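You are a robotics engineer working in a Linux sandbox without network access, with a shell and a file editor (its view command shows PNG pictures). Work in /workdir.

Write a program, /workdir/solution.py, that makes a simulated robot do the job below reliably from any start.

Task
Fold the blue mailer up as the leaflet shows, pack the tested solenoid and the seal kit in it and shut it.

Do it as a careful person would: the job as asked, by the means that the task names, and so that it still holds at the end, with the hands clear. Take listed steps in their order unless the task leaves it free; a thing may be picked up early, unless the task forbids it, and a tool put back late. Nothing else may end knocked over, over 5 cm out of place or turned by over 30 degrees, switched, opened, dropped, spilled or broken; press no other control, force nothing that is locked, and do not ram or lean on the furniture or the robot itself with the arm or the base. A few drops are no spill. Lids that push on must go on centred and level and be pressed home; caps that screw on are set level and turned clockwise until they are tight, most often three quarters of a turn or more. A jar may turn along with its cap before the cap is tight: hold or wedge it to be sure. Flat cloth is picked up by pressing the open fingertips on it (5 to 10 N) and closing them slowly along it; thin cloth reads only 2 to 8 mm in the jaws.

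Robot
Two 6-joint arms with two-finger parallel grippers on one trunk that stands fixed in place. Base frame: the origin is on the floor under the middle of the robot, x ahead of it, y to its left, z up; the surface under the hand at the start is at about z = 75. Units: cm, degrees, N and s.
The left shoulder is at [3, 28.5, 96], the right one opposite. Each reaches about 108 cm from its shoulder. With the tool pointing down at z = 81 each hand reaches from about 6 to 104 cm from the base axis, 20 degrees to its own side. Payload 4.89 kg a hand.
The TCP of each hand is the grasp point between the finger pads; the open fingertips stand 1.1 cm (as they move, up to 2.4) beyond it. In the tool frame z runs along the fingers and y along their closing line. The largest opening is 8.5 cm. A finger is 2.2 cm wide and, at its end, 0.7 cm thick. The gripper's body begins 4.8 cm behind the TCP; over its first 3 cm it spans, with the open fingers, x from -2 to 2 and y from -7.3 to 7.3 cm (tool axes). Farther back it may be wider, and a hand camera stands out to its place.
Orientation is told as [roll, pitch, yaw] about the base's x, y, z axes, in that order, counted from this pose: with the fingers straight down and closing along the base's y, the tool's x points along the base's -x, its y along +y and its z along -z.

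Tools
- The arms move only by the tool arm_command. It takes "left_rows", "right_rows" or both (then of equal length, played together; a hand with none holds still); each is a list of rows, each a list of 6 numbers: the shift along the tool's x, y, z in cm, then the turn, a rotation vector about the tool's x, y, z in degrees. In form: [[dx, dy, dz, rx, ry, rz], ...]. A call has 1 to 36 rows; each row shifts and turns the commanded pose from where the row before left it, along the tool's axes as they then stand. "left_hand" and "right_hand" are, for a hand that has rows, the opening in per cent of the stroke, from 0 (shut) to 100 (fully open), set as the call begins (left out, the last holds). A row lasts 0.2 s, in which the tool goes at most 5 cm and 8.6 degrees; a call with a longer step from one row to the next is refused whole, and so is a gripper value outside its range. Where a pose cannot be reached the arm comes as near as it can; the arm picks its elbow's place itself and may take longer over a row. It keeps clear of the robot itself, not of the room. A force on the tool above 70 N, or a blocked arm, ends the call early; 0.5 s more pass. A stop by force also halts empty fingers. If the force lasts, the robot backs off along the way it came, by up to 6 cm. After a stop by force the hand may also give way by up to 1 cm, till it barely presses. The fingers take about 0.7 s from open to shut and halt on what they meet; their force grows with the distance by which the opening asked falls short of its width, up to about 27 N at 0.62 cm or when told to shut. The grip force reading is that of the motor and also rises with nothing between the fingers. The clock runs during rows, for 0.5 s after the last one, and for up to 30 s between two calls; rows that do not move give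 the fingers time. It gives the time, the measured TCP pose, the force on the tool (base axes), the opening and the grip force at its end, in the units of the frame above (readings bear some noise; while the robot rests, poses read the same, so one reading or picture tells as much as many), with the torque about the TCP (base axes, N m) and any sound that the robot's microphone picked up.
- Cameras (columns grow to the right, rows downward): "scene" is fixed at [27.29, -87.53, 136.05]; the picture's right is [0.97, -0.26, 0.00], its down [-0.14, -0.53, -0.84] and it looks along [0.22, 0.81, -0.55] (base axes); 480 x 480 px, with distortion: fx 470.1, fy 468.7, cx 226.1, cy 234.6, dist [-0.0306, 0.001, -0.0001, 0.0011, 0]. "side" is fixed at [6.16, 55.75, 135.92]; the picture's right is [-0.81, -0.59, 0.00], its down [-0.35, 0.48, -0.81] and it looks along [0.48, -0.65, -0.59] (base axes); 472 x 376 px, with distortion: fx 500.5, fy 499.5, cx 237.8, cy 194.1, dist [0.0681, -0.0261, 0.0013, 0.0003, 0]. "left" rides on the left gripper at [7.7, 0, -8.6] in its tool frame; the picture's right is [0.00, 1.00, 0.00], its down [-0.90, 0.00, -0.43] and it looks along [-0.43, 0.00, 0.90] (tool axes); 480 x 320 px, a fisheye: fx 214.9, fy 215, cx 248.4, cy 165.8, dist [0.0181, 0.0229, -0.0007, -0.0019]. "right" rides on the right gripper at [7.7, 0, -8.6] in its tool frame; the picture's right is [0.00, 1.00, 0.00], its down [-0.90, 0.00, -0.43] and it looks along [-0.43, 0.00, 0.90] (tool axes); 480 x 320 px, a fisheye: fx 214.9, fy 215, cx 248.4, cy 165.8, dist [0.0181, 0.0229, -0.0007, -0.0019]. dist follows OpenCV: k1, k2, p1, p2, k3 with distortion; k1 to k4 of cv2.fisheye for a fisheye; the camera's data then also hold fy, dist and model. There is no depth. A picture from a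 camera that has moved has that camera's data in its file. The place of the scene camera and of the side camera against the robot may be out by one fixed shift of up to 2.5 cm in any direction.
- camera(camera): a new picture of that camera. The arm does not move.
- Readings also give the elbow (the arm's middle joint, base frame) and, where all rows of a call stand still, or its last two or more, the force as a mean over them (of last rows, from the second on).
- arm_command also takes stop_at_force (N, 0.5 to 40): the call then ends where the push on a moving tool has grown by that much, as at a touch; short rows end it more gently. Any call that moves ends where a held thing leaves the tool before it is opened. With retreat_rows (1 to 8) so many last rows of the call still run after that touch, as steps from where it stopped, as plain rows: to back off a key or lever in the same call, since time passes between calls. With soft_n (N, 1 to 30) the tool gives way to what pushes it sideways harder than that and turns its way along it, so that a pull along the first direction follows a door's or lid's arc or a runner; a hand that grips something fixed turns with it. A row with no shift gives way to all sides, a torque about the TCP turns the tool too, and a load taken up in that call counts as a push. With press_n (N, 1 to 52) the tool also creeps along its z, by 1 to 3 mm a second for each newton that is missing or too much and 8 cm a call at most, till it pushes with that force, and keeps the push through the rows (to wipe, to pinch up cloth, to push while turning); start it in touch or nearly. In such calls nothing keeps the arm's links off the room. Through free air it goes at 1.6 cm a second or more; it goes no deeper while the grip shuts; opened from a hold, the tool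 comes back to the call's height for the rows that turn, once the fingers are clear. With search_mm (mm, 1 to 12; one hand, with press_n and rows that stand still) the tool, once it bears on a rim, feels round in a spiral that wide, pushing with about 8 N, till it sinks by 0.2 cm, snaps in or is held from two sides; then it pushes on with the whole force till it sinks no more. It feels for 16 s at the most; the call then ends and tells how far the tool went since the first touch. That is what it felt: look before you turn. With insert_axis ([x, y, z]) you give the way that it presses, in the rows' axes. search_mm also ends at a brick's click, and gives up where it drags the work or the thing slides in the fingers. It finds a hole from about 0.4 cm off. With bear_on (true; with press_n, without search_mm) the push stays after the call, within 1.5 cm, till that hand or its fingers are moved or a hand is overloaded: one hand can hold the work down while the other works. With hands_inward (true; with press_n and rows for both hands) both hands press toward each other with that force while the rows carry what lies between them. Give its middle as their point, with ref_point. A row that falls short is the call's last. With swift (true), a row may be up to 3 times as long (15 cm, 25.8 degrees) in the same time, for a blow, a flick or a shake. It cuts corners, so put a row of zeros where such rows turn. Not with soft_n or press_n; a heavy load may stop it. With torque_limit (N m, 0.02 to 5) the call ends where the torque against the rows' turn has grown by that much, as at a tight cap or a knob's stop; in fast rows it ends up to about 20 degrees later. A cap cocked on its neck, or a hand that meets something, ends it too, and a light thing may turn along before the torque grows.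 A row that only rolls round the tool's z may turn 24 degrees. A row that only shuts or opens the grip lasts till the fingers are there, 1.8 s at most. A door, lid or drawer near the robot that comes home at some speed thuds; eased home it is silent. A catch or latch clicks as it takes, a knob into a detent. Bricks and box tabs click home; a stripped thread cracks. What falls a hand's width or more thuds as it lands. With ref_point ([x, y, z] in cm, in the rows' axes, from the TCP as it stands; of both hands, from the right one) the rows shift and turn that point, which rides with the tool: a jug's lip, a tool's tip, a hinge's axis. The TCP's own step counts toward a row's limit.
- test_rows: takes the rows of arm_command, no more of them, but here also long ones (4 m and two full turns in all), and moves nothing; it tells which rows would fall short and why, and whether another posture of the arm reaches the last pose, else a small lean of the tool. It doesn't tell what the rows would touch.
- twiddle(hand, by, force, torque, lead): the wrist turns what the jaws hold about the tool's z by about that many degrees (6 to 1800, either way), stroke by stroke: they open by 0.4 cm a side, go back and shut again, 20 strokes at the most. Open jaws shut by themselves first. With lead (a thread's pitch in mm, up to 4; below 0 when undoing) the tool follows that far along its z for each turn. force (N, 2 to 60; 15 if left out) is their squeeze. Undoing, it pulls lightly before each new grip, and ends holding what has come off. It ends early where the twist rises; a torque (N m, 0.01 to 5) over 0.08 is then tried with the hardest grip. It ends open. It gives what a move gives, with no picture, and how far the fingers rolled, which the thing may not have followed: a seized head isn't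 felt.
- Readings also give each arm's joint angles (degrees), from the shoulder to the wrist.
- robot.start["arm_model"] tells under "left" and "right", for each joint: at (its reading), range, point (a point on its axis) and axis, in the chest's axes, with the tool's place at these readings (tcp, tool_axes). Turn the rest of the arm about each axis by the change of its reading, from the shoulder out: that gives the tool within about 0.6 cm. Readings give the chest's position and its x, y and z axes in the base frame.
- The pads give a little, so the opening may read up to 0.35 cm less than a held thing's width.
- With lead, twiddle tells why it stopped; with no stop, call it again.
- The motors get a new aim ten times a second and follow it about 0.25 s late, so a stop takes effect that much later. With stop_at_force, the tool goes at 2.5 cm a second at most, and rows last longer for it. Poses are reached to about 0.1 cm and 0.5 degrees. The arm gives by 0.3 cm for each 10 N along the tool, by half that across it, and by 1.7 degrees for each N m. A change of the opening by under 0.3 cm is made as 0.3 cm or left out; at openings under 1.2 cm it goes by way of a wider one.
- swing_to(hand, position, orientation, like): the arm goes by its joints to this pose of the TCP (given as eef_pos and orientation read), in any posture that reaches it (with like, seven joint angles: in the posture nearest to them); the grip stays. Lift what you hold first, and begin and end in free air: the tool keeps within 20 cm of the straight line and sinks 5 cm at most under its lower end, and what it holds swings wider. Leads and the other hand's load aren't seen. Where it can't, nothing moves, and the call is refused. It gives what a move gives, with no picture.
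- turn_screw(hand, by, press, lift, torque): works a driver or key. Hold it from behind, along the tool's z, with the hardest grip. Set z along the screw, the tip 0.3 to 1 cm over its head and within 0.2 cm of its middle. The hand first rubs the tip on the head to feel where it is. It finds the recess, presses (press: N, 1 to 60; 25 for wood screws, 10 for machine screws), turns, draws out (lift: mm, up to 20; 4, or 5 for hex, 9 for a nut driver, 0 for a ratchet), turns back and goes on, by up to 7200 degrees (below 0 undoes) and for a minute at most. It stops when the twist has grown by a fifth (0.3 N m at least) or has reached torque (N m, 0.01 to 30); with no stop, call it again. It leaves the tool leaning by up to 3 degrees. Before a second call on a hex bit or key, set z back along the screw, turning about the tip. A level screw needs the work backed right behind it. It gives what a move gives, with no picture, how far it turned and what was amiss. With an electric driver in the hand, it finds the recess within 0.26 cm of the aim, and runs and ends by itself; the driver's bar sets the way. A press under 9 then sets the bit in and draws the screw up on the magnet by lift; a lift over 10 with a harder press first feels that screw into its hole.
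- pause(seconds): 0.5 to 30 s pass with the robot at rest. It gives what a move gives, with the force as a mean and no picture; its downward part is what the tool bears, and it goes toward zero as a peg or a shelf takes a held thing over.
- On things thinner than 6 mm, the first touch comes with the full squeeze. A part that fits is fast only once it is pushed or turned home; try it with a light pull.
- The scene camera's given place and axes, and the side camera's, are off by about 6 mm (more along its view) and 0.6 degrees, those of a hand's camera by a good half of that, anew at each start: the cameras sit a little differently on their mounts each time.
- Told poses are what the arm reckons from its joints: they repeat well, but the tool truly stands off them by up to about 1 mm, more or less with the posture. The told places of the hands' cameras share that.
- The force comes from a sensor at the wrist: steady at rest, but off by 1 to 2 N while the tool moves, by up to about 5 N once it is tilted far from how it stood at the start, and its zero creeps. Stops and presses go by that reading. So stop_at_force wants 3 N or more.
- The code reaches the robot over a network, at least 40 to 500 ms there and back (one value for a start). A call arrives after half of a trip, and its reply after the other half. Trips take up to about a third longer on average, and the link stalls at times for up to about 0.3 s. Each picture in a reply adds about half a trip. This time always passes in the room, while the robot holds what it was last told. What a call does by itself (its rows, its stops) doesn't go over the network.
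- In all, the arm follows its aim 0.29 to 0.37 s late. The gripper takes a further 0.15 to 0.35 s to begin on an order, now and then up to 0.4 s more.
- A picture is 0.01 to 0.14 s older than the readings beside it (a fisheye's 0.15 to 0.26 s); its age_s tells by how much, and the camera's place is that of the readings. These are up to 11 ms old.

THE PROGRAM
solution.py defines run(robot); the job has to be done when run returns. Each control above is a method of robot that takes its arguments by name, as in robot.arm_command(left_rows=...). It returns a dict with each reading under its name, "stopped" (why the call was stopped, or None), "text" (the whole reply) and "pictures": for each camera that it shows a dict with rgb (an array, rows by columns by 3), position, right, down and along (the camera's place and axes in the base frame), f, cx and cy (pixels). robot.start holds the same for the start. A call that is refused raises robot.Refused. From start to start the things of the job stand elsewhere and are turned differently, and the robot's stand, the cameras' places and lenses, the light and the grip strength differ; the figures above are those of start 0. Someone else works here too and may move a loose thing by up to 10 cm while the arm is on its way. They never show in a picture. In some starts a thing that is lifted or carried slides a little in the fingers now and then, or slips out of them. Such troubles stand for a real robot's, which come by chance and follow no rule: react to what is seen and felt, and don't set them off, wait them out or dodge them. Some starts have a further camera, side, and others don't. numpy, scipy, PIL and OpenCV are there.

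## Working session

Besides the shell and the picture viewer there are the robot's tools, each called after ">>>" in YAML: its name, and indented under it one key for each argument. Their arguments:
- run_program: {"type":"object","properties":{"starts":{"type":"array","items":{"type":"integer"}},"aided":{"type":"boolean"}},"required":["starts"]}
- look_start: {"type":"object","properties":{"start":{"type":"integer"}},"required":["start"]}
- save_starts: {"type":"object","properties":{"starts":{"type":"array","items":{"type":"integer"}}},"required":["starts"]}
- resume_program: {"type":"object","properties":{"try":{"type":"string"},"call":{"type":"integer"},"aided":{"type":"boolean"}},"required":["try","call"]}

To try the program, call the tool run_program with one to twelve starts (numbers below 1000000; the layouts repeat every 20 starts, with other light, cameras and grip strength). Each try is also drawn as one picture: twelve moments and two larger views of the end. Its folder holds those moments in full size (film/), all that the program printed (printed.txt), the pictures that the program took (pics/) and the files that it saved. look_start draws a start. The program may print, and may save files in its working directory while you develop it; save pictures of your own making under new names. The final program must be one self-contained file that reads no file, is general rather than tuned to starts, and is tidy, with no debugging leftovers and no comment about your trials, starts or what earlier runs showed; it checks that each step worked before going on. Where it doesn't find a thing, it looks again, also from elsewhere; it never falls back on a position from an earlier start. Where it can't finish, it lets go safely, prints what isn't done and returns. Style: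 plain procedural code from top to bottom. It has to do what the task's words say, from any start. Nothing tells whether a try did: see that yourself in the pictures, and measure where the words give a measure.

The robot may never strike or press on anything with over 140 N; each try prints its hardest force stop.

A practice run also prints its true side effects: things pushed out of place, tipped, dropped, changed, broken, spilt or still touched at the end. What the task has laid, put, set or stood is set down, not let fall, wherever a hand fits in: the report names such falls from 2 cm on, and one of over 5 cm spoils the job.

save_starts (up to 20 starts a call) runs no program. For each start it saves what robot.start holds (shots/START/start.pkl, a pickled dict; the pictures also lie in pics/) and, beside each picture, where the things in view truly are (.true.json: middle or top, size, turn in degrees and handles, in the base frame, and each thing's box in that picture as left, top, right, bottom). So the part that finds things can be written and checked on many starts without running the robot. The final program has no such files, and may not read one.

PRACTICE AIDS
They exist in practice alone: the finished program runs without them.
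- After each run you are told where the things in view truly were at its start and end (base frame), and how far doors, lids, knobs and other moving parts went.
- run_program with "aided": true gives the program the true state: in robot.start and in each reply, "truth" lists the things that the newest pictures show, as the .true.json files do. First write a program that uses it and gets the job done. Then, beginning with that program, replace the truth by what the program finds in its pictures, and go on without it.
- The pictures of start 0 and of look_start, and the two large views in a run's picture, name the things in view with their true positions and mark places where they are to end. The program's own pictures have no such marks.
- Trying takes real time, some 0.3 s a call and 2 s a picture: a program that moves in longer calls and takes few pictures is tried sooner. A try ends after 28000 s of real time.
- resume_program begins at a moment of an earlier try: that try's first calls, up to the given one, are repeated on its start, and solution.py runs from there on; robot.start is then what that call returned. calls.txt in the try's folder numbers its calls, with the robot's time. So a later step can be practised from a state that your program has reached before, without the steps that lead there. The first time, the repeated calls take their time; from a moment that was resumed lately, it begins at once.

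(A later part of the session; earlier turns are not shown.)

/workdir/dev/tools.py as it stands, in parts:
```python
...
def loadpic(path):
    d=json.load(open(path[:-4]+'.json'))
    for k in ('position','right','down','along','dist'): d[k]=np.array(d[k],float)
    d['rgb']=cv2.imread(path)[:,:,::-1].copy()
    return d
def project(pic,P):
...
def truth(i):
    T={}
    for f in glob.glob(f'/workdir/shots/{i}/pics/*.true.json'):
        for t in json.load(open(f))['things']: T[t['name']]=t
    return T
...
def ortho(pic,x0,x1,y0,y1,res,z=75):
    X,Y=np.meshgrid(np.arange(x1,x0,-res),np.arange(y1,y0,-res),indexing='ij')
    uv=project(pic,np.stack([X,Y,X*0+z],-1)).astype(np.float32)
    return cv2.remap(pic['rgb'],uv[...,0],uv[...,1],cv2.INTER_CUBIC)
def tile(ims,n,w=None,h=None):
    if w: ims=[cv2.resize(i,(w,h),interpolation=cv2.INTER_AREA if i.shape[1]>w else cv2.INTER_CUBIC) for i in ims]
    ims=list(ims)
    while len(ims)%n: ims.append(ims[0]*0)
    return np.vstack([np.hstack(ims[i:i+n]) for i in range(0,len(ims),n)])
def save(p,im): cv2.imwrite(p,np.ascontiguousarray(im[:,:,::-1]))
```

>>> run_program:
  starts: [21,22,23,26,29,30,35,37,38,39]
  aided: true

```text
start 21: the program ran to its end; ended at 7 s after 6 calls; force stops 0; side effects: none; picture: runs/039_start21/film.png
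truly, at the start (base frame, cm): blue mailer middle [59.9, 8.7, 75.1], turned -64.0 degrees; tested solenoid middle [50.1, 40.2, 76.2], turned 160.0 degrees; blue mailer inside top [60.3, 8.9, 75.3], turned -64.0 degrees; seal kit middle [54.6, -19.7, 75.9], turned 130.0 degrees; blue mailer left lid wing middle [71.0, 26.0, 75.1], turned to 0.0 degrees (shut 90.0, open 0.0); blue mailer right front ear middle [57.2, -5.5, 75.1], turned to -0.0 degrees (shut 90.0, open 0.0); blue mailer left back ear middle [62.7, 22.9, 75.1], turned to 0.0 degrees (shut 90.0, open 0.0); blue mailer right wall top middle [67.1, -5.8, 75.1], turned to 0.0 degrees (shut 90.0, open 0.0); blue mailer right outer wall middle [65.5, -2.6, 75.1], turned to -0.0 degrees (shut 90.0, open 0.0); blue mailer right inner wall middle [68.7, -9.0, 75.1], turned to 0.0 degrees (shut 90.0, open 0.0); blue mailer front wall middle [52.0, 4.7, 75.1], turned to 0.0 degrees (shut 90.0, open 0.0); blue mailer lid middle [75.7, 16.5, 75.1], turned to -0.0 degrees (shut 90.0, open 0.0); blue mailer left inner wall middle [51.2, 26.3, 75.1], turned to 0.0 degrees (shut 90.0, open 0.0); blue mailer left wall top middle [52.7, 23.2, 75.1], turned to 0.0 degrees (shut 90.0, open 0.0); blue mailer tuck flap middle [83.2, 20.3, 75.1], turned to -0.0 degrees (shut 90.0, open 0.0); blue mailer left outer wall middle [54.3, 20.0, 75.1], turned to -0.0 degrees (shut 90.0, open 0.0)
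truly, at the end (base frame, cm): blue mailer middle [59.9, 8.7, 75.1], turned -64.0 degrees; tested solenoid middle [50.1, 40.2, 76.2], turned 160.0 degrees; blue mailer inside top [60.3, 8.9, 75.3], turned -64.0 degrees; seal kit middle [54.6, -19.7, 75.9], turned 130.0 degrees; blue mailer left outer wall middle [54.3, 20.0, 75.1], turned to -0.0 degrees (shut 90.0, open 0.0); blue mailer left wall top middle [52.7, 23.2, 75.1], turned to 0.0 degrees (shut 90.0, open 0.0); blue mailer left front ear middle [47.0, 15.1, 75.1], turned to -0.0 degrees (shut 90.0, open 0.0); blue mailer left inner wall middle [51.2, 26.3, 75.1], turned to 0.0 degrees (shut 90.0, open 0.0); blue mailer left back ear middle [62.7, 22.9, 75.1], turned to 0.0 degrees (shut 90.0, open 0.0); red spool middle [58.5, -35.1, 77.6], turned -90.0 degrees; blue spring middle [51.0, -35.1, 76.7], turned -90.0 degrees; blue mailer front wall middle [52.0, 4.7, 75.1], turned to 0.0 degrees (shut 90.0, open 0.0); blue mailer right front ear middle [57.2, -5.5, 75.1], turned to -0.0 degrees (shut 90.0, open 0.0); blue mailer back wall middle [67.9, 12.7, 75.1], turned to -0.0 degrees (shut 90.0, open 0.0); gold spool middle [58.5, -39.7, 77.5], turned -90.0 degrees; green spring middle [51.0, -39.7, 76.6], turned -90.0 degrees
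truly, parts that move: blue mailer left lid wing turns from 90 (shut) to 0 (open) degrees: 0 at the start, 0 to 0 on the way, 0 at the end; blue mailer right front ear turns from 90 (shut) to 0 (open) degrees: -0 at the start, -0 to -0 on the way, -0 at the end; blue mailer left back ear turns from 90 (shut) to 0 (open) degrees: 0 at the start, 0 to 0 on the way, 0 at the end; blue mailer right wall top turns from 90 (shut) to 0 (open) degrees: 0 at the start, 0 to 0 on the way, 0 at the end; blue mailer right outer wall turns from 90 (shut) to 0 (open) degrees: -0 at the start, -0 to -0 on the way, -0 at the end; blue mailer right inner wall turns from 90 (shut) to 0 (open) degrees: 0 at the start, 0 to 0 on the way, 0 at the end; blue mailer front wall turns from 90 (shut) to 0 (open) degrees: 0 at the start, 0 to 0 on the way, 0 at the end; blue mailer lid turns from 90 (shut) to 0 (open) degrees: -0 at the start, -0 to -0 on the way, -0 at the end

start 22: the program ran to its end; ended at 4 s after 6 calls; force stops 0; side effects: none; picture: runs/039_start22/film.png
truly, at the start (base frame, cm): blue mailer middle [42.0, 6.9, 75.1], turned -91.0 degrees; tested solenoid middle [53.3, 23.4, 76.2], turned -97.0 degrees; blue mailer inside top [42.4, 6.9, 75.3], turned -91.0 degrees; seal kit middle [46.3, -26.9, 75.9], turned 48.0 degrees; blue mailer left lid wing middle [59.9, 17.1, 75.1], turned to 0.0 degrees (shut 90.0, open 0.0); blue mailer left back ear middle [51.1, 18.2, 75.1], turned to 0.0 degrees (shut 90.0, open 0.0); blue mailer right back ear middle [50.6, -4.8, 75.1], turned to 0.0 degrees (shut 90.0, open 0.0); blue mailer right inner wall middle [41.6, -12.8, 75.1], turned to 0.0 degrees (shut 90.0, open 0.0); blue mailer right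 lid wing middle [59.5, -4.1, 75.1], turned to 0.0 degrees (shut 90.0, open 0.0); blue mailer right wall top middle [41.7, -9.3, 75.1], turned to 0.0 degrees (shut 90.0, open 0.0); blue mailer right outer wall middle [41.8, -5.7, 75.1], turned to -0.0 degrees (shut 90.0, open 0.0); blue mailer lid middle [59.7, 6.5, 75.1], turned to -0.0 degrees (shut 90.0, open 0.0); blue mailer left inner wall middle [42.5, 26.6, 75.1], turned to 0.0 degrees (shut 90.0, open 0.0); blue mailer left wall top middle [42.4, 23.1, 75.1], turned to 0.0 degrees (shut 90.0, open 0.0); blue mailer tuck flap middle [68.1, 6.4, 75.1], turned to -0.0 degrees (shut 90.0, open 0.0); blue mailer left outer wall middle [42.3, 19.5, 75.1], turned to -0.0 degrees (shut 90.0, open 0.0)
truly, at the end (base frame, cm): blue mailer middle [42.0, 6.9, 75.1], turned -91.0 degrees; tested solenoid middle [53.3, 23.4, 76.2], turned -97.0 degrees; blue mailer inside top [42.4, 6.9, 75.3], turned -91.0 degrees; seal kit middle [46.3, -26.9, 75.9], turned 48.0 degrees; blue mailer left back ear middle [51.1, 18.2, 75.1], turned to 0.0 degrees (shut 90.0, open 0.0); blue mailer left lid wing middle [59.9, 17.1, 75.1], turned to 0.0 degrees (shut 90.0, open 0.0); blue mailer left outer wall middle [42.3, 19.5, 75.1], turned to -0.0 degrees (shut 90.0, open 0.0); blue mailer left wall top middle [42.4, 23.1, 75.1], turned to 0.0 degrees (shut 90.0, open 0.0); blue mailer right inner wall middle [41.6, -12.8, 75.1], turned to 0.0 degrees (shut 90.0, open 0.0); blue mailer left inner wall middle [42.5, 26.6, 75.1], turned to 0.0 degrees (shut 90.0, open 0.0); blue mailer back wall middle [51.0, 6.7, 75.1], turned to -0.0 degrees (shut 90.0, open 0.0); blue mailer right wall top middle [41.7, -9.3, 75.1], turned to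 0.0 degrees (shut 90.0, open 0.0); blue mailer right back ear middle [50.6, -4.8, 75.1], turned to 0.0 degrees (shut 90.0, open 0.0); blue mailer lid middle [59.7, 6.5, 75.1], turned to -0.0 degrees (shut 90.0, open 0.0); blue mailer right lid wing middle [59.5, -4.1, 75.1], turned to 0.0 degrees (shut 90.0, open 0.0); blue mailer right outer wall middle [41.8, -5.7, 75.1], turned to -0.0 degrees (shut 90.0, open 0.0)
truly, parts that move: blue mailer left lid wing turns from 90 (shut) to 0 (open) degrees: 0 at the start, 0 to 0 on the way, 0 at the end; blue mailer left back ear turns from 90 (shut) to 0 (open) degrees: 0 at the start, 0 to 0 on the way, 0 at the end; blue mailer right back ear turns from 90 (shut) to 0 (open) degrees: 0 at the start, 0 to 0 on the way, 0 at the end; blue mailer right inner wall turns from 90 (shut) to 0 (open) degrees: 0 at the start, 0 to 0 on the way, 0 at the end; blue mailer right lid wing turns from 90 (shut) to 0 (open) degrees: 0 at the start, 0 to 0 on the way, 0 at the end; blue mailer right wall top turns from 90 (shut) to 0 (open) degrees: 0 at the start, 0 to 0 on the way, 0 at the end; blue mailer right outer wall turns from 90 (shut) to 0 (open) degrees: -0 at the start, -0 to -0 on the way, -0 at the end; blue mailer lid turns from 90 (shut) to 0 (open) degrees: -0 at the start, -0 to -0 on the way, -0 at the end

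start 23: the program ran to its end; ended at 7 s after 6 calls; force stops 0; side effects: none; picture: runs/039_start23/film.png
truly, at the start (base frame, cm): blue mailer middle [65.9, 3.9, 75.1], turned -140.0 degrees; tested solenoid middle [52.8, 23.9, 76.2], turned -43.0 degrees; blue mailer inside top [66.1, 3.6, 75.3], turned -140.0 degrees; seal kit middle [53.2, -21.0, 75.9], turned 94.0 degrees; red spool middle [63.5, -40.1, 77.6], turned -90.0 degrees; blue mailer right lid wing middle [68.9, -16.5, 75.1], turned to 0.0 degrees (shut 90.0, open 0.0); gold spool middle [63.5, -44.7, 77.5], turned -90.0 degrees; blue spring middle [56.0, -40.1, 76.7], turned -90.0 degrees; blue mailer tuck flap middle [82.4, -16.2, 75.1], turned to -0.0 degrees (shut 90.0, open 0.0); black spool middle [63.5, -49.3, 77.4], turned -90.0 degrees; blue mailer right back ear middle [62.6, -10.2, 75.1], turned to 0.0 degrees (shut 90.0, open 0.0); green spring middle [56.0, -44.7, 76.6], turned -90.0 degrees; blue mailer left front ear middle [69.1, 18.0, 75.1], turned to -0.0 degrees (shut 90.0, open 0.0); blue mailer lid middle [77.1, -9.7, 75.1], turned to -0.0 degrees (shut 90.0, open 0.0); purple spring middle [56.0, -49.3, 76.5], turned -90.0 degrees; blue mailer front wall middle [60.2, 10.7, 75.1], turned to 0.0 degrees (shut 90.0, open 0.0)
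truly, at the end (base frame, cm): blue mailer middle [65.9, 3.9, 75.1], turned -140.0 degrees; tested solenoid middle [52.8, 23.9, 76.2], turned -43.0 degrees; blue mailer inside top [66.1, 3.6, 75.3], turned -140.0 degrees; seal kit middle [53.2, -21.0, 75.9], turned 94.0 degrees; blue mailer right inner wall middle [50.7, -8.7, 75.1], turned to 0.0 degrees (shut 90.0, open 0.0); blue mailer front wall middle [60.2, 10.7, 75.1], turned to 0.0 degrees (shut 90.0, open 0.0); blue mailer right wall top middle [53.4, -6.4, 75.1], turned to 0.0 degrees (shut 90.0, open 0.0); blue mailer right back ear middle [62.6, -10.2, 75.1], turned to 0.0 degrees (shut 90.0, open 0.0); blue mailer right outer wall middle [56.1, -4.1, 75.1], turned to -0.0 degrees (shut 90.0, open 0.0); blue mailer right front ear middle [51.4, 3.3, 75.1], turned to -0.0 degrees (shut 90.0, open 0.0); blue mailer right lid wing middle [68.9, -16.5, 75.1], turned to 0.0 degrees (shut 90.0, open 0.0); blue mailer left front ear middle [69.1, 18.0, 75.1], turned to -0.0 degrees (shut 90.0, open 0.0); blue spring middle [56.0, -40.1, 76.7], turned -90.0 degrees; red spool middle [63.5, -40.1, 77.6], turned -90.0 degrees; green spring middle [56.0, -44.7, 76.6], turned -90.0 degrees; blue mailer left outer wall middle [75.6, 11.9, 75.1], turned to -0.0 degrees (shut 90.0, open 0.0)
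truly, parts that move: blue mailer right lid wing turns from 90 (shut) to 0 (open) degrees: 0 at the start, 0 to 0 on the way, 0 at the end; blue mailer tuck flap turns from 90 (shut) to 0 (open) degrees: -0 at the start, -0 to -0 on the way, -0 at the end; blue mailer right back ear turns from 90 (shut) to 0 (open) degrees: 0 at the start, 0 to 0 on the way, 0 at the end; blue mailer left front ear turns from 90 (shut) to 0 (open) degrees: -0 at the start, -0 to -0 on the way, -0 at the end; blue mailer lid turns from 90 (shut) to 0 (open) degrees: -0 at the start, -0 to -0 on the way, -0 at the end; blue mailer front wall turns from 90 (shut) to 0 (open) degrees: 0 at the start, 0 to 0 on the way, 0 at the end; blue mailer right wall top turns from 90 (shut) to 0 (open) degrees: 0 at the start, 0 to 0 on the way, 0 at the end; blue mailer left outer wall turns from 90 (shut) to 0 (open) degrees: -0 at the start, -0 to -0 on the way, -0 at the end

start 26: the program ran to its end; ended at 6 s after 6 calls; force stops 0; side effects: none; picture: runs/039_start26/film.png
truly, at the start (base frame, cm): blue mailer middle [56.8, 2.4, 75.1], turned 23.0 degrees; tested solenoid middle [47.4, 38.1, 76.2], turned -131.0 degrees; blue mailer inside top [56.6, 2.7, 75.3], turned 23.0 degrees; seal kit middle [73.4, -15.5, 75.9], turned 167.0 degrees; blue mailer right lid wing middle [59.7, 22.8, 75.1], turned to 0.0 degrees (shut 90.0, open 0.0); blue mailer left front ear middle [49.6, -10.2, 75.1], turned to -0.0 degrees (shut 90.0, open 0.0); blue mailer front wall middle [60.2, -5.8, 75.1], turned to 0.0 degrees (shut 90.0, open 0.0); blue mailer right back ear middle [64.0, 14.9, 75.1], turned to 0.0 degrees (shut 90.0, open 0.0); blue mailer left outer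 wall middle [45.2, -2.5, 75.1], turned to -0.0 degrees (shut 90.0, open 0.0); blue mailer left wall top middle [41.9, -3.9, 75.1], turned to -0.0 degrees (shut 90.0, open 0.0); blue mailer tuck flap middle [46.7, 26.4, 75.1], turned to -0.0 degrees (shut 90.0, open 0.0); blue mailer left inner wall middle [38.6, -5.3, 75.1], turned to 0.0 degrees (shut 90.0, open 0.0); blue mailer lid middle [49.9, 18.6, 75.1], turned to -0.0 degrees (shut 90.0, open 0.0); blue mailer right inner wall middle [75.0, 10.0, 75.1], turned to 0.0 degrees (shut 90.0, open 0.0); blue mailer right wall top middle [71.7, 8.7, 75.1], turned to 0.0 degrees (shut 90.0, open 0.0); blue mailer right front ear middle [70.8, -1.2, 75.1], turned to -0.0 degrees (shut 90.0, open 0.0)
truly, at the end (base frame, cm): blue mailer middle [56.8, 2.4, 75.1], turned 23.0 degrees; tested solenoid middle [47.4, 38.1, 76.2], turned -131.0 degrees; blue mailer inside top [56.6, 2.7, 75.3], turned 23.0 degrees; seal kit middle [73.4, -15.5, 75.9], turned 167.0 degrees; blue mailer lid middle [49.9, 18.6, 75.1], turned to -0.0 degrees (shut 90.0, open 0.0); blue mailer back wall middle [53.3, 10.6, 75.1], turned to -0.0 degrees (shut 90.0, open 0.0); blue mailer right lid wing middle [59.7, 22.8, 75.1], turned to 0.0 degrees (shut 90.0, open 0.0); blue mailer tuck flap middle [46.7, 26.4, 75.1], turned to -0.0 degrees (shut 90.0, open 0.0); blue mailer left front ear middle [49.6, -10.2, 75.1], turned to -0.0 degrees (shut 90.0, open 0.0); blue mailer right back ear middle [64.0, 14.9, 75.1], turned to 0.0 degrees (shut 90.0, open 0.0); blue mailer left lid wing middle [40.2, 14.5, 75.1], turned to 0.0 degrees (shut 90.0, open 0.0); blue mailer front wall middle [60.2, -5.8, 75.1], turned to 0.0 degrees (shut 90.0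, open 0.0); blue mailer left back ear middle [42.8, 6.0, 75.1], turned to 0.0 degrees (shut 90.0, open 0.0); red spool middle [53.5, -40.1, 77.6], turned -90.0 degrees; blue mailer left outer wall middle [45.2, -2.5, 75.1], turned to -0.0 degrees (shut 90.0, open 0.0); blue mailer left wall top middle [41.9, -3.9, 75.1], turned to -0.0 degrees (shut 90.0, open 0.0)
truly, parts that move: blue mailer right lid wing turns from 90 (shut) to 0 (open) degrees: 0 at the start, 0 to 0 on the way, 0 at the end; blue mailer left front ear turns from 90 (shut) to 0 (open) degrees: -0 at the start, -0 to -0 on the way, -0 at the end; blue mailer front wall turns from 90 (shut) to 0 (open) degrees: 0 at the start, 0 to 0 on the way, 0 at the end; blue mailer right back ear turns from 90 (shut) to 0 (open) degrees: 0 at the start, 0 to 0 on the way, 0 at the end; blue mailer left outer wall turns from 90 (shut) to 0 (open) degrees: -0 at the start, -0 to -0 on the way, -0 at the end; blue mailer left wall top turns from 90 (shut) to 0 (open) degrees: -0 at the start, -0 to -0 on the way, -0 at the end; blue mailer tuck flap turns from 90 (shut) to 0 (open) degrees: -0 at the start, -0 to -0 on the way, -0 at the end; blue mailer left inner wall turns from 90 (shut) to 0 (open) degrees: 0 at the start, 0 to 0 on the way, 0 at the end

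start 29: the program ran to its end; ended at 8 s after 6 calls; force stops 0; side effects: none; picture: runs/039_start29/film.png
truly, at the start (base frame, cm): blue mailer middle [52.1, 13.4, 75.1], turned -81.0 degrees; tested solenoid middle [64.6, 39.6, 76.2], turned -103.0 degrees; blue mailer inside top [52.5, 13.5, 75.3], turned -81.0 degrees; seal kit middle [57.9, -23.3, 75.9], turned 131.0 degrees; blue mailer right inner wall middle [55.0, -6.1, 75.1], turned to 0.0 degrees (shut 90.0, open 0.0); blue mailer right wall top middle [54.5, -2.6, 75.1], turned to 0.0 degrees (shut 90.0, open 0.0); blue mailer left inner wall middle [49.1, 32.9, 75.1], turned to 0.0 degrees (shut 90.0, open 0.0); blue mailer right outer wall middle [54.0, 1.0, 75.1], turned to -0.0 degrees (shut 90.0, open 0.0); blue mailer left wall top middle [49.7, 29.4, 75.1], turned to 0.0 degrees (shut 90.0, open 0.0); blue mailer left back ear middle [59.0, 26.1, 75.1], turned to 0.0 degrees (shut 90.0, open 0.0); blue mailer right front ear middle [45.2, 0.7, 75.1], turned to -0.0 degrees (shut 90.0, open 0.0); blue mailer right back ear middle [62.5, 3.4, 75.1], turned to 0.0 degrees (shut 90.0, open 0.0); blue mailer left lid wing middle [68.0, 26.6, 75.1], turned to 0.0 degrees (shut 90.0, open 0.0); blue mailer left outer wall middle [50.2, 25.9, 75.1], turned to -0.0 degrees (shut 90.0, open 0.0); blue mailer right lid wing middle [71.1, 5.6, 75.1], turned to 0.0 degrees (shut 90.0, open 0.0); blue mailer left front ear middle [41.7, 23.5, 75.1], turned to -0.0 degrees (shut 90.0, open 0.0)
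truly, at the end (base frame, cm): blue mailer middle [52.1, 13.4, 75.1], turned -81.0 degrees; tested solenoid middle [64.6, 39.6, 76.2], turned -103.0 degrees; blue mailer inside top [52.5, 13.5, 75.3], turned -81.0 degrees; seal kit middle [57.9, -23.3, 75.9], turned 131.0 degrees; blue mailer left outer wall middle [50.2, 25.9, 75.1], turned to -0.0 degrees (shut 90.0, open 0.0); red spool middle [53.5, -35.1, 77.6], turned -90.0 degrees; blue mailer back wall middle [60.9, 14.8, 75.1], turned to -0.0 degrees (shut 90.0, open 0.0); blue mailer left back ear middle [59.0, 26.1, 75.1], turned to 0.0 degrees (shut 90.0, open 0.0); blue mailer left wall top middle [49.7, 29.4, 75.1], turned to 0.0 degrees (shut 90.0, open 0.0); blue mailer front wall middle [43.3, 12.1, 75.1], turned to 0.0 degrees (shut 90.0, open 0.0); blue mailer left front ear middle [41.7, 23.5, 75.1], turned to -0.0 degrees (shut 90.0, open 0.0); blue mailer right inner wall middle [55.0, -6.1, 75.1], turned to 0.0 degrees (shut 90.0, open 0.0); blue spring middle [46.0, -35.1, 76.7], turned -90.0 degrees; blue mailer left inner wall middle [49.1, 32.9, 75.1], turned to 0.0 degrees (shut 90.0, open 0.0); gold spool middle [53.5, -39.7, 77.5], turned -90.0 degrees; blue mailer right wall top middle [54.5, -2.6, 75.1], turned to 0.0 degrees (shut 90.0, open 0.0)
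truly, parts that move: blue mailer right inner wall turns from 90 (shut) to 0 (open) degrees: 0 at the start, 0 to 0 on the way, 0 at the end; blue mailer right wall top turns from 90 (shut) to 0 (open) degrees: 0 at the start, 0 to 0 on the way, 0 at the end; blue mailer left inner wall turns from 90 (shut) to 0 (open) degrees: 0 at the start, 0 to 0 on the way, 0 at the end; blue mailer right outer wall turns from 90 (shut) to 0 (open) degrees: -0 at the start, -0 to -0 on the way, -0 at the end; blue mailer left wall top turns from 90 (shut) to 0 (open) degrees: 0 at the start, 0 to 0 on the way, 0 at the end; blue mailer left back ear turns from 90 (shut) to 0 (open) degrees: 0 at the start, 0 to 0 on the way, 0 at the end; blue mailer right front ear turns from 90 (shut) to 0 (open) degrees: -0 at the start, -0 to -0 on the way, -0 at the end; blue mailer right back ear turns from 90 (shut) to 0 (open) degrees: 0 at the start, 0 to 0 on the way, 0 at the end

start 30: the program ran to its end; ended at 5 s after 6 calls; force stops 0; side effects: none; picture: runs/039_start30/film.png
truly, at the start (base frame, cm): blue mailer middle [64.1, 8.3, 75.1], turned -157.0 degrees; tested solenoid middle [62.1, 34.4, 76.2], turned 96.0 degrees; blue mailer inside top [64.3, 8.0, 75.3], turned -157.0 degrees; seal kit middle [63.5, -27.5, 75.9], turned 26.0 degrees; blue mailer right lid wing middle [61.1, -12.0, 75.1], turned to 0.0 degrees (shut 90.0, open 0.0); blue mailer right back ear middle [56.9, -4.2, 75.1], turned to 0.0 degrees (shut 90.0, open 0.0); blue mailer left front ear middle [71.4, 20.8, 75.1], turned to -0.0 degrees (shut 90.0, open 0.0); blue mailer right wall top middle [49.2, 2.1, 75.1], turned to -0.0 degrees (shut 90.0, open 0.0); blue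 mailer right inner wall middle [45.9, 0.8, 75.1], turned to -0.0 degrees (shut 90.0, open 0.0); blue mailer right outer wall middle [52.5, 3.5, 75.1], turned to -0.0 degrees (shut 90.0, open 0.0); blue mailer lid middle [70.9, -8.0, 75.1], turned to -0.0 degrees (shut 90.0, open 0.0); blue mailer back wall middle [67.6, 0.1, 75.1], turned to -0.0 degrees (shut 90.0, open 0.0); blue mailer tuck flap middle [74.1, -15.7, 75.1], turned to -0.0 degrees (shut 90.0, open 0.0); blue mailer front wall middle [60.7, 16.5, 75.1], turned to 0.0 degrees (shut 90.0, open 0.0); blue spring middle [56.0, -40.1, 76.7], turned -90.0 degrees; red spool middle [63.5, -40.1, 77.6], turned -90.0 degrees
truly, at the end (base frame, cm): blue mailer middle [64.1, 8.3, 75.1], turned -157.0 degrees; tested solenoid middle [62.1, 34.4, 76.2], turned 96.0 degrees; blue mailer inside top [64.3, 8.0, 75.3], turned -157.0 degrees; seal kit middle [63.5, -27.5, 75.9], turned 26.0 degrees; blue mailer right front ear middle [50.2, 12.0, 75.1], turned to -0.0 degrees (shut 90.0, open 0.0); blue mailer front wall middle [60.7, 16.5, 75.1], turned to 0.0 degrees (shut 90.0, open 0.0); blue mailer right lid wing middle [61.1, -12.0, 75.1], turned to 0.0 degrees (shut 90.0, open 0.0); blue mailer right back ear middle [56.9, -4.2, 75.1], turned to 0.0 degrees (shut 90.0, open 0.0); blue mailer right outer wall middle [52.5, 3.5, 75.1], turned to -0.0 degrees (shut 90.0, open 0.0); blue mailer right wall top middle [49.2, 2.1, 75.1], turned to -0.0 degrees (shut 90.0, open 0.0); blue spring middle [56.0, -40.1, 76.7], turned -90.0 degrees; blue mailer right inner wall middle [45.9, 0.8, 75.1], turned to -0.0 degrees (shut 90.0, open 0.0); blue mailer left front ear middle [71.4, 20.8, 75.1], turned to -0.0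 degrees (shut 90.0, open 0.0); red spool middle [63.5, -40.1, 77.6], turned -90.0 degrees; blue mailer lid middle [70.9, -8.0, 75.1], turned to -0.0 degrees (shut 90.0, open 0.0); blue mailer tuck flap middle [74.1, -15.7, 75.1], turned to -0.0 degrees (shut 90.0, open 0.0)
truly, parts that move: blue mailer right lid wing turns from 90 (shut) to 0 (open) degrees: 0 at the start, 0 to 0 on the way, 0 at the end; blue mailer right back ear turns from 90 (shut) to 0 (open) degrees: 0 at the start, 0 to 0 on the way, 0 at the end; blue mailer left front ear turns from 90 (shut) to 0 (open) degrees: -0 at the start, -0 to -0 on the way, -0 at the end; blue mailer right wall top turns from 90 (shut) to 0 (open) degrees: -0 at the start, -0 to -0 on the way, -0 at the end; blue mailer right inner wall turns from 90 (shut) to 0 (open) degrees: -0 at the start, -0 to -0 on the way, -0 at the end; blue mailer right outer wall turns from 90 (shut) to 0 (open) degrees: -0 at the start, -0 to -0 on the way, -0 at the end; blue mailer lid turns from 90 (shut) to 0 (open) degrees: -0 at the start, -0 to -0 on the way, -0 at the end; blue mailer back wall turns from 90 (shut) to 0 (open) degrees: -0 at the start, -0 to -0 on the way, -0 at the end

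start 35: the program ran to its end; ended at 4 s after 6 calls; force stops 0; side effects: none; picture: runs/039_start35/film.png
truly, at the start (base frame, cm): blue mailer middle [63.0, -4.9, 75.1], turned -113.0 degrees; tested solenoid middle [54.5, 20.7, 76.2], turned 121.0 degrees; blue mailer inside top [63.4, -5.1, 75.3], turned -113.0 degrees; seal kit middle [73.2, -34.0, 75.9], turned 95.0 degrees; blue mailer right lid wing middle [75.1, -21.6, 75.1], turned to 0.0 degrees (shut 90.0, open 0.0); blue mailer right back ear middle [66.6, -18.9, 75.1], turned to 0.0 degrees (shut 90.0, open 0.0); blue mailer right inner wall middle [55.3, -23.1, 75.1], turned to 0.0 degrees (shut 90.0, open 0.0); blue mailer right wall top middle [56.7, -19.8, 75.1], turned to 0.0 degrees (shut 90.0, open 0.0); blue mailer right outer wall middle [58.1, -16.5, 75.1], turned to -0.0 degrees (shut 90.0, open 0.0); blue mailer lid middle [79.3, -11.8, 75.1], turned to -0.0 degrees (shut 90.0, open 0.0); blue mailer back wall middle [71.2, -8.4, 75.1], turned to -0.0 degrees (shut 90.0, open 0.0); red spool middle [63.5, -55.1, 77.6], turned -90.0 degrees; blue mailer tuck flap middle [87.0, -15.1, 75.1], turned to -0.0 degrees (shut 90.0, open 0.0); blue mailer left inner wall middle [70.8, 13.2, 75.1], turned to 0.0 degrees (shut 90.0, open 0.0); blue mailer right front ear middle [50.5, -12.1, 75.1], turned to -0.0 degrees (shut 90.0, open 0.0); blue mailer left front ear middle [59.5, 9.1, 75.1], turned to -0.0 degrees (shut 90.0, open 0.0)
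truly, at the end (base frame, cm): blue mailer middle [63.0, -4.9, 75.1], turned -113.0 degrees; tested solenoid middle [54.5, 20.7, 76.2], turned 121.0 degrees; blue mailer inside top [63.4, -5.1, 75.3], turned -113.0 degrees; seal kit middle [73.2, -34.0, 75.9], turned 95.0 degrees; blue mailer right wall top middle [56.7, -19.8, 75.1], turned to 0.0 degrees (shut 90.0, open 0.0); blue mailer right inner wall middle [55.3, -23.1, 75.1], turned to 0.0 degrees (shut 90.0, open 0.0); blue mailer right outer wall middle [58.1, -16.5, 75.1], turned to -0.0 degrees (shut 90.0, open 0.0); blue mailer right front ear middle [50.5, -12.1, 75.1], turned to -0.0 degrees (shut 90.0, open 0.0); blue mailer left front ear middle [59.5, 9.1, 75.1], turned to -0.0 degrees (shut 90.0, open 0.0); blue mailer right back ear middle [66.6, -18.9, 75.1], turned to 0.0 degrees (shut 90.0, open 0.0); blue mailer front wall middle [54.9, -1.4, 75.1], turned to 0.0 degrees (shut 90.0, open 0.0); blue mailer left wall top middle [69.4, 10.0, 75.1], turned to 0.0 degrees (shut 90.0, open 0.0); blue mailer left inner wall middle [70.8, 13.2, 75.1], turned to 0.0 degrees (shut 90.0, open 0.0); blue mailer left outer wall middle [68.0, 6.7, 75.1], turned to -0.0 degrees (shut 90.0, open 0.0); blue mailer back wall middle [71.2, -8.4, 75.1], turned to -0.0 degrees (shut 90.0, open 0.0); blue mailer right lid wing middle [75.1, -21.6, 75.1], turned to 0.0 degrees (shut 90.0, open 0.0)
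truly, parts that move: blue mailer right lid wing turns from 90 (shut) to 0 (open) degrees: 0 at the start, 0 to 0 on the way, 0 at the end; blue mailer right back ear turns from 90 (shut) to 0 (open) degrees: 0 at the start, 0 to 0 on the way, 0 at the end; blue mailer right inner wall turns from 90 (shut) to 0 (open) degrees: 0 at the start, 0 to 0 on the way, 0 at the end; blue mailer right wall top turns from 90 (shut) to 0 (open) degrees: 0 at the start, 0 to 0 on the way, 0 at the end; blue mailer right outer wall turns from 90 (shut) to 0 (open) degrees: -0 at the start, -0 to -0 on the way, -0 at the end; blue mailer lid turns from 90 (shut) to 0 (open) degrees: -0 at the start, -0 to -0 on the way, -0 at the end; blue mailer back wall turns from 90 (shut) to 0 (open) degrees: -0 at the start, -0 to -0 on the way, -0 at the end; blue mailer tuck flap turns from 90 (shut) to 0 (open) degrees: -0 at the start, -0 to -0 on the way, -0 at the end

start 37: the program ran to its end; ended at 5 s after 6 calls; force stops 0; side effects: none; picture: runs/039_start37/film.png
truly, at the start (base frame, cm): blue mailer middle [56.6, -12.9, 75.1], turned 68.0 degrees; tested solenoid middle [43.9, 19.9, 76.2], turned -11.0 degrees; blue mailer inside top [56.2, -12.8, 75.3], turned 68.0 degrees; seal kit middle [33.1, -44.6, 75.9], turned 66.0 degrees; blue mailer left inner wall middle [49.3, -31.2, 75.1], turned to 0.0 degrees (shut 90.0, open 0.0); red spool middle [43.5, -55.1, 77.6], turned -90.0 degrees; blue mailer left wall top middle [50.6, -28.0, 75.1], turned to 0.0 degrees (shut 90.0, open 0.0); blue mailer left outer wall middle [51.9, -24.6, 75.1], turned to -0.0 degrees (shut 90.0, open 0.0); blue mailer left front ear middle [60.5, -26.8, 75.1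], turned to -0.0 degrees (shut 90.0, open 0.0); gold spool middle [43.5, -59.7, 77.5], turned -90.0 degrees; blue mailer right back ear middle [52.7, 1.0, 75.1], turned to 0.0 degrees (shut 90.0, open 0.0); blue mailer right wall top middle [62.6, 2.1, 75.1], turned to 0.0 degrees (shut 90.0, open 0.0); blue mailer right inner wall middle [63.9, 5.4, 75.1], turned to 0.0 degrees (shut 90.0, open 0.0); blue mailer right outer wall middle [61.2, -1.2, 75.1], turned to -0.0 degrees (shut 90.0, open 0.0); blue spring middle [36.0, -55.1, 76.7], turned -90.0 degrees; blue mailer right lid wing middle [44.1, 3.5, 75.1], turned to 0.0 degrees (shut 90.0, open 0.0)
truly, at the end (base frame, cm): blue mailer middle [56.6, -12.9, 75.1], turned 68.0 degrees; tested solenoid middle [43.9, 19.9, 76.2], turned -11.0 degrees; blue mailer inside top [56.2, -12.8, 75.3], turned 68.0 degrees; seal kit middle [33.1, -44.6, 75.9], turned 66.0 degrees; blue mailer left outer wall middle [51.9, -24.6, 75.1], turned to -0.0 degrees (shut 90.0, open 0.0); blue mailer left back ear middle [44.2, -20.4, 75.1], turned to 0.0 degrees (shut 90.0, open 0.0); blue mailer left wall top middle [50.6, -28.0, 75.1], turned to 0.0 degrees (shut 90.0, open 0.0); blue mailer back wall middle [48.3, -9.6, 75.1], turned to -0.0 degrees (shut 90.0, open 0.0); blue mailer left front ear middle [60.5, -26.8, 75.1], turned to -0.0 degrees (shut 90.0, open 0.0); blue mailer left inner wall middle [49.3, -31.2, 75.1], turned to 0.0 degrees (shut 90.0, open 0.0); blue mailer front wall middle [64.8, -16.2, 75.1], turned to 0.0 degrees (shut 90.0, open 0.0); blue mailer left lid wing middle [36.3, -16.2, 75.1], turned to 0.0 degrees (shut 90.0, open 0.0); blue mailer right lid wing middle [44.1, 3.5, 75.1], turned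 to 0.0 degrees (shut 90.0, open 0.0); blue mailer lid middle [40.2, -6.4, 75.1], turned to -0.0 degrees (shut 90.0, open 0.0); blue mailer right back ear middle [52.7, 1.0, 75.1], turned to 0.0 degrees (shut 90.0, open 0.0); blue mailer right inner wall middle [63.9, 5.4, 75.1], turned to 0.0 degrees (shut 90.0, open 0.0)
truly, parts that move: blue mailer left inner wall turns from 90 (shut) to 0 (open) degrees: 0 at the start, 0 to 0 on the way, 0 at the end; blue mailer left wall top turns from 90 (shut) to 0 (open) degrees: 0 at the start, 0 to 0 on the way, 0 at the end; blue mailer left outer wall turns from 90 (shut) to 0 (open) degrees: -0 at the start, -0 to -0 on the way, -0 at the end; blue mailer left front ear turns from 90 (shut) to 0 (open) degrees: -0 at the start, -0 to -0 on the way, -0 at the end; blue mailer right back ear turns from 90 (shut) to 0 (open) degrees: 0 at the start, 0 to 0 on the way, 0 at the end; blue mailer right wall top turns from 90 (shut) to 0 (open) degrees: 0 at the start, 0 to 0 on the way, 0 at the end; blue mailer right inner wall turns from 90 (shut) to 0 (open) degrees: 0 at the start, 0 to 0 on the way, 0 at the end; blue mailer right outer wall turns from 90 (shut) to 0 (open) degrees: -0 at the start, -0 to -0 on the way, -0 at the end

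start 38: the program ran to its end; ended at 5 s after 6 calls; force stops 0; side effects: none; picture: runs/039_start38/film.png
truly, at the start (base frame, cm): blue mailer middle [65.7, 8.3, 75.1], turned -55.0 degrees; tested solenoid middle [68.0, 36.2, 76.2], turned -145.0 degrees; blue mailer inside top [66.0, 8.5, 75.3], turned -55.0 degrees; seal kit middle [59.3, -15.0, 75.9], turned 112.0 degrees; blue mailer left inner wall middle [54.4, 24.5, 75.1], turned to 0.0 degrees (shut 90.0, open 0.0); blue mailer left wall top middle [56.5, 21.6, 75.1], turned to 0.0 degrees (shut 90.0, open 0.0); blue mailer right front ear middle [65.0, -6.2, 75.1], turned to -0.0 degrees (shut 90.0, open 0.0); blue mailer left outer wall middle [58.5, 18.6, 75.1], turned to -0.0 degrees (shut 90.0, open 0.0); blue spring middle [56.0, -35.1, 76.7], turned -90.0 degrees; red spool middle [63.5, -35.1, 77.6], turned -90.0 degrees; blue mailer left back ear middle [66.3, 22.7, 75.1], turned to 0.0 degrees (shut 90.0, open 0.0); blue mailer front wall middle [58.4, 3.2, 75.1], turned to 0.0 degrees (shut 90.0, open 0.0); blue mailer left front ear middle [51.9, 12.7, 75.1], turned to -0.0 degrees (shut 90.0, open 0.0); green spring middle [56.0, -39.7, 76.6], turned -90.0 degrees; gold spool middle [63.5, -39.7, 77.5], turned -90.0 degrees; blue mailer right outer wall middle [72.8, -2.1, 75.1], turned to -0.0 degrees (shut 90.0, open 0.0)
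truly, at the end (base frame, cm): blue mailer middle [65.7, 8.3, 75.1], turned -55.0 degrees; tested solenoid middle [68.0, 36.2, 76.2], turned -145.0 degrees; blue mailer inside top [66.0, 8.5, 75.3], turned -55.0 degrees; seal kit middle [59.3, -15.0, 75.9], turned 112.0 degrees; blue mailer left wall top middle [56.5, 21.6, 75.1], turned to 0.0 degrees (shut 90.0, open 0.0); blue mailer left inner wall middle [54.4, 24.5, 75.1], turned to 0.0 degrees (shut 90.0, open 0.0); blue mailer left front ear middle [51.9, 12.7, 75.1], turned to -0.0 degrees (shut 90.0, open 0.0); blue mailer left outer wall middle [58.5, 18.6, 75.1], turned to -0.0 degrees (shut 90.0, open 0.0); blue spring middle [56.0, -35.1, 76.7], turned -90.0 degrees; blue mailer left back ear middle [66.3, 22.7, 75.1], turned to 0.0 degrees (shut 90.0, open 0.0); red spool middle [63.5, -35.1, 77.6], turned -90.0 degrees; blue mailer front wall middle [58.4, 3.2, 75.1], turned to 0.0 degrees (shut 90.0, open 0.0); blue mailer right front ear middle [65.0, -6.2, 75.1], turned to -0.0 degrees (shut 90.0, open 0.0); green spring middle [56.0, -39.7, 76.6], turned -90.0 degrees; gold spool middle [63.5, -39.7, 77.5], turned -90.0 degrees; blue mailer back wall middle [73.0, 13.3, 75.1], turned to -0.0 degrees (shut 90.0, open 0.0)
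truly, parts that move: blue mailer left inner wall turns from 90 (shut) to 0 (open) degrees: 0 at the start, 0 to 0 on the way, 0 at the end; blue mailer left wall top turns from 90 (shut) to 0 (open) degrees: 0 at the start, 0 to 0 on the way, 0 at the end; blue mailer right front ear turns from 90 (shut) to 0 (open) degrees: -0 at the start, -0 to -0 on the way, -0 at the end; blue mailer left outer wall turns from 90 (shut) to 0 (open) degrees: -0 at the start, -0 to -0 on the way, -0 at the end; blue mailer left back ear turns from 90 (shut) to 0 (open) degrees: 0 at the start, 0 to 0 on the way, 0 at the end; blue mailer front wall turns from 90 (shut) to 0 (open) degrees: 0 at the start, 0 to 0 on the way, 0 at the end; blue mailer left front ear turns from 90 (shut) to 0 (open) degrees: -0 at the start, -0 to -0 on the way, -0 at the end; blue mailer right outer wall turns from 90 (shut) to 0 (open) degrees: -0 at the start, -0 to -0 on the way, -0 at the end

start 39: the program ran to its end; ended at 5 s after 6 calls; force stops 0; side effects: none; picture: runs/039_start39/film.png
truly, at the start (base frame, cm): blue mailer middle [49.1, -4.4, 75.1], turned 146.0 degrees; tested solenoid middle [52.2, 22.4, 76.2], turned -106.0 degrees; blue mailer inside top [48.9, -4.7, 75.3], turned 146.0 degrees; seal kit middle [41.4, -38.7, 75.9], turned -67.0 degrees; blue mailer front wall middle [54.0, 3.0, 75.1], turned to 0.0 degrees (shut 90.0, open 0.0); blue mailer right front ear middle [44.4, 9.3, 75.1], turned to -0.0 degrees (shut 90.0, open 0.0); blue mailer left front ear middle [63.5, -3.4, 75.1], turned to -0.0 degrees (shut 90.0, open 0.0); red spool middle [43.5, -50.1, 77.6], turned -90.0 degrees; blue mailer left lid wing middle [48.2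, -25.0, 75.1], turned to 0.0 degrees (shut 90.0, open 0.0); leaflet middle [84.4, -5.0, 88.3], turned -90.0 degrees; blue mailer right outer wall middle [38.6, 2.6, 75.1], turned to -0.0 degrees (shut 90.0, open 0.0); gold spool middle [43.5, -54.7, 77.5], turned -90.0 degrees; blue mailer left back ear middle [53.8, -18.0, 75.1], turned to 0.0 degrees (shut 90.0, open 0.0); blue mailer left outer wall middle [59.6, -11.3, 75.1], turned to -0.0 degrees (shut 90.0, open 0.0); blue mailer right wall top middle [35.6, 4.6, 75.1], turned to 0.0 degrees (shut 90.0, open 0.0); blue mailer left wall top middle [62.6, -13.3, 75.1], turned to 0.0 degrees (shut 90.0, open 0.0)
truly, at the end (base frame, cm): blue mailer middle [49.1, -4.4, 75.1], turned 146.0 degrees; tested solenoid middle [52.2, 22.4, 76.2], turned -106.0 degrees; blue mailer inside top [48.9, -4.7, 75.3], turned 146.0 degrees; seal kit middle [41.4, -38.7, 75.9], turned -67.0 degrees; blue mailer left back ear middle [53.8, -18.0, 75.1], turned to 0.0 degrees (shut 90.0, open 0.0); blue mailer left lid wing middle [48.2, -25.0, 75.1], turned to 0.0 degrees (shut 90.0, open 0.0); blue mailer back wall middle [44.2, -11.8, 75.1], turned to -0.0 degrees (shut 90.0, open 0.0); blue mailer left outer wall middle [59.6, -11.3, 75.1], turned to -0.0 degrees (shut 90.0, open 0.0); blue mailer left wall top middle [62.6, -13.3, 75.1], turned to 0.0 degrees (shut 90.0, open 0.0); blue mailer right front ear middle [44.4, 9.3, 75.1], turned to -0.0 degrees (shut 90.0, open 0.0); blue mailer lid middle [39.3, -19.1, 75.1], turned to -0.0 degrees (shut 90.0, open 0.0); blue mailer left inner wall middle [65.5, -15.3, 75.1], turned to 0.0 degrees (shut 90.0, open 0.0); blue mailer front wall middle [54.0, 3.0, 75.1], turned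 to 0.0 degrees (shut 90.0, open 0.0); blue mailer tuck flap middle [34.7, -26.1, 75.1], turned to -0.0 degrees (shut 90.0, open 0.0); blue mailer left front ear middle [63.5, -3.4, 75.1], turned to -0.0 degrees (shut 90.0, open 0.0); blue mailer right outer wall middle [38.6, 2.6, 75.1], turned to -0.0 degrees (shut 90.0, open 0.0)
truly, parts that move: blue mailer front wall turns from 90 (shut) to 0 (open) degrees: 0 at the start, 0 to 0 on the way, 0 at the end; blue mailer right front ear turns from 90 (shut) to 0 (open) degrees: -0 at the start, -0 to -0 on the way, -0 at the end; blue mailer left front ear turns from 90 (shut) to 0 (open) degrees: -0 at the start, -0 to -0 on the way, -0 at the end; blue mailer left lid wing turns from 90 (shut) to 0 (open) degrees: 0 at the start, 0 to 0 on the way, 0 at the end; blue mailer right outer wall turns from 90 (shut) to 0 (open) degrees: -0 at the start, -0 to -0 on the way, -0 at the end; blue mailer left back ear turns from 90 (shut) to 0 (open) degrees: 0 at the start, 0 to 0 on the way, 0 at the end; blue mailer left outer wall turns from 90 (shut) to 0 (open) degrees: -0 at the start, -0 to -0 on the way, -0 at the end; blue mailer right wall top turns from 90 (shut) to 0 (open) degrees: 0 at the start, 0 to 0 on the way, 0 at the end
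```

```bash
cd /workdir; python3 - <<'EOF'
import sys; sys.path.insert(0,'dev')
from tools import *
ims=[]
for s in (22,23,38,39):
    for f in sorted(glob.glob(f'runs/039_start{s}/pics/00[1-9]*.png')):
        ims.append(ortho(loadpic(f),10,100,-60,60,0.35))
save('v/a.png',tile(ims,4))
EOF
```

```text
(no output)
```

View /workdir/v/a.png

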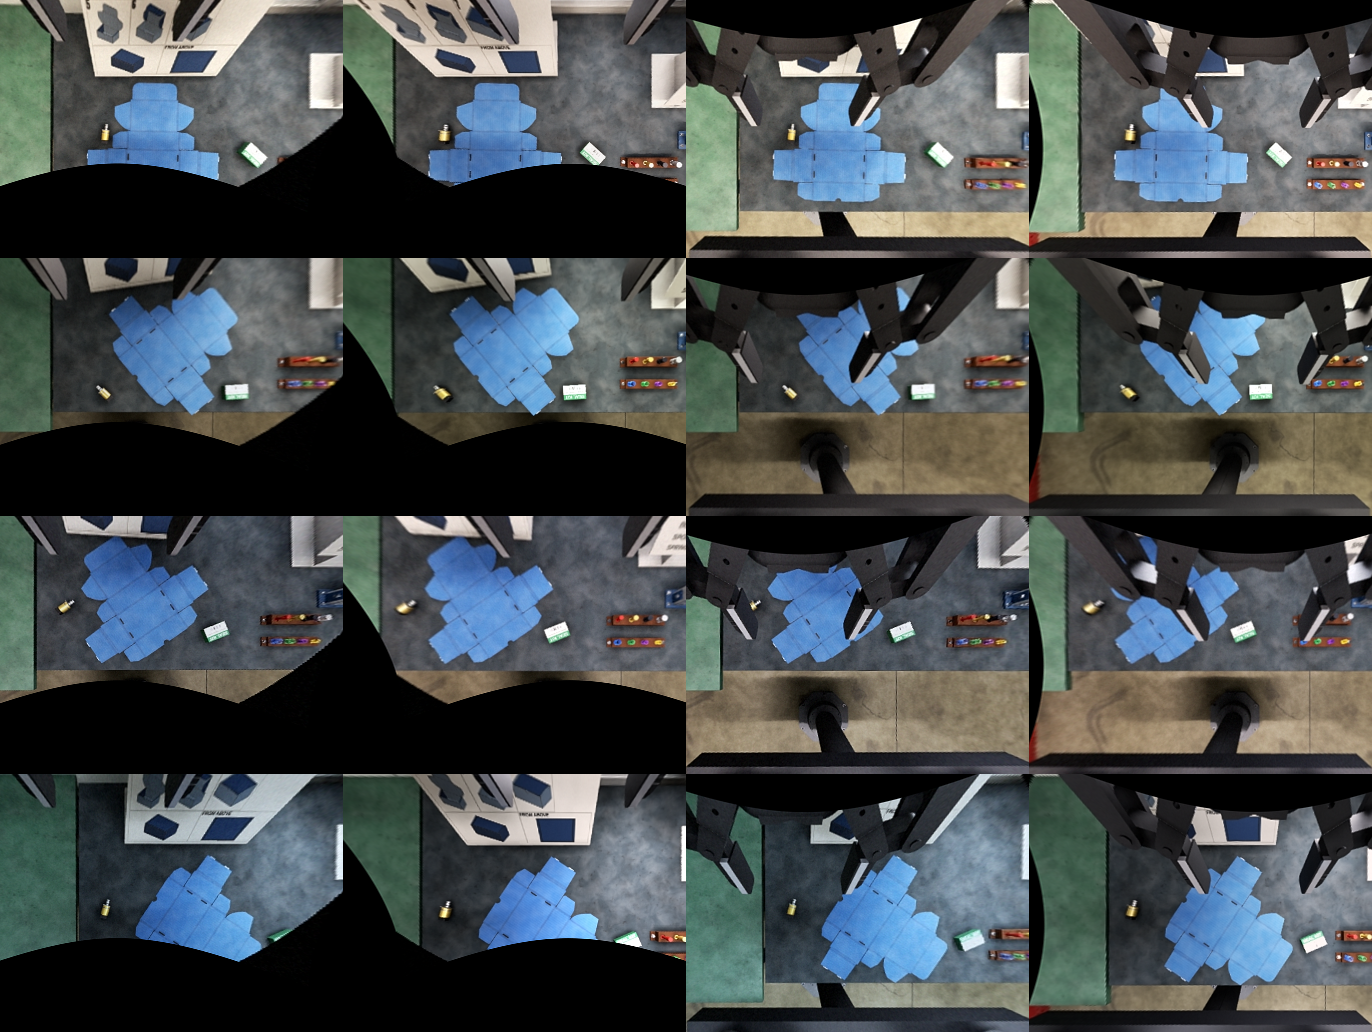

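```bash
cd /workdir; python3 - <<'EOF'
import sys; sys.path.insert(0,'dev')
from tools import *
ims=[]
for i in (0,3,5,7,9,11,13,16):
    T=truth(i); 
    for name,cam in (('tested solenoid','left'),('seal kit','right')):
        c=T[name]['centre']; p=loadpic(f'shots/{i}/pics/000_{cam}.png')
        a=np.radians(T[name]['yaw']); g=np.arange(-5,5,0.0625)
        A,B=np.meshgrid(g,g[::-1])
        P=np.stack([c[0]+A*np.cos(a)-B*np.sin(a),c[1]+A*np.sin(a)+B*np.cos(a),A*0+(76.4 if cam=='left' else 76.8)],-1)
        uv=project(p,P).astype(np.float32)
        ims.append(cv2.remap(p['rgb'],uv[...,0],uv[...,1],cv2.INTER_CUBIC))
save('v/a.png',tile(ims[0::2]+ims[1::2],8))
EOF
```

```text
(no output)
```

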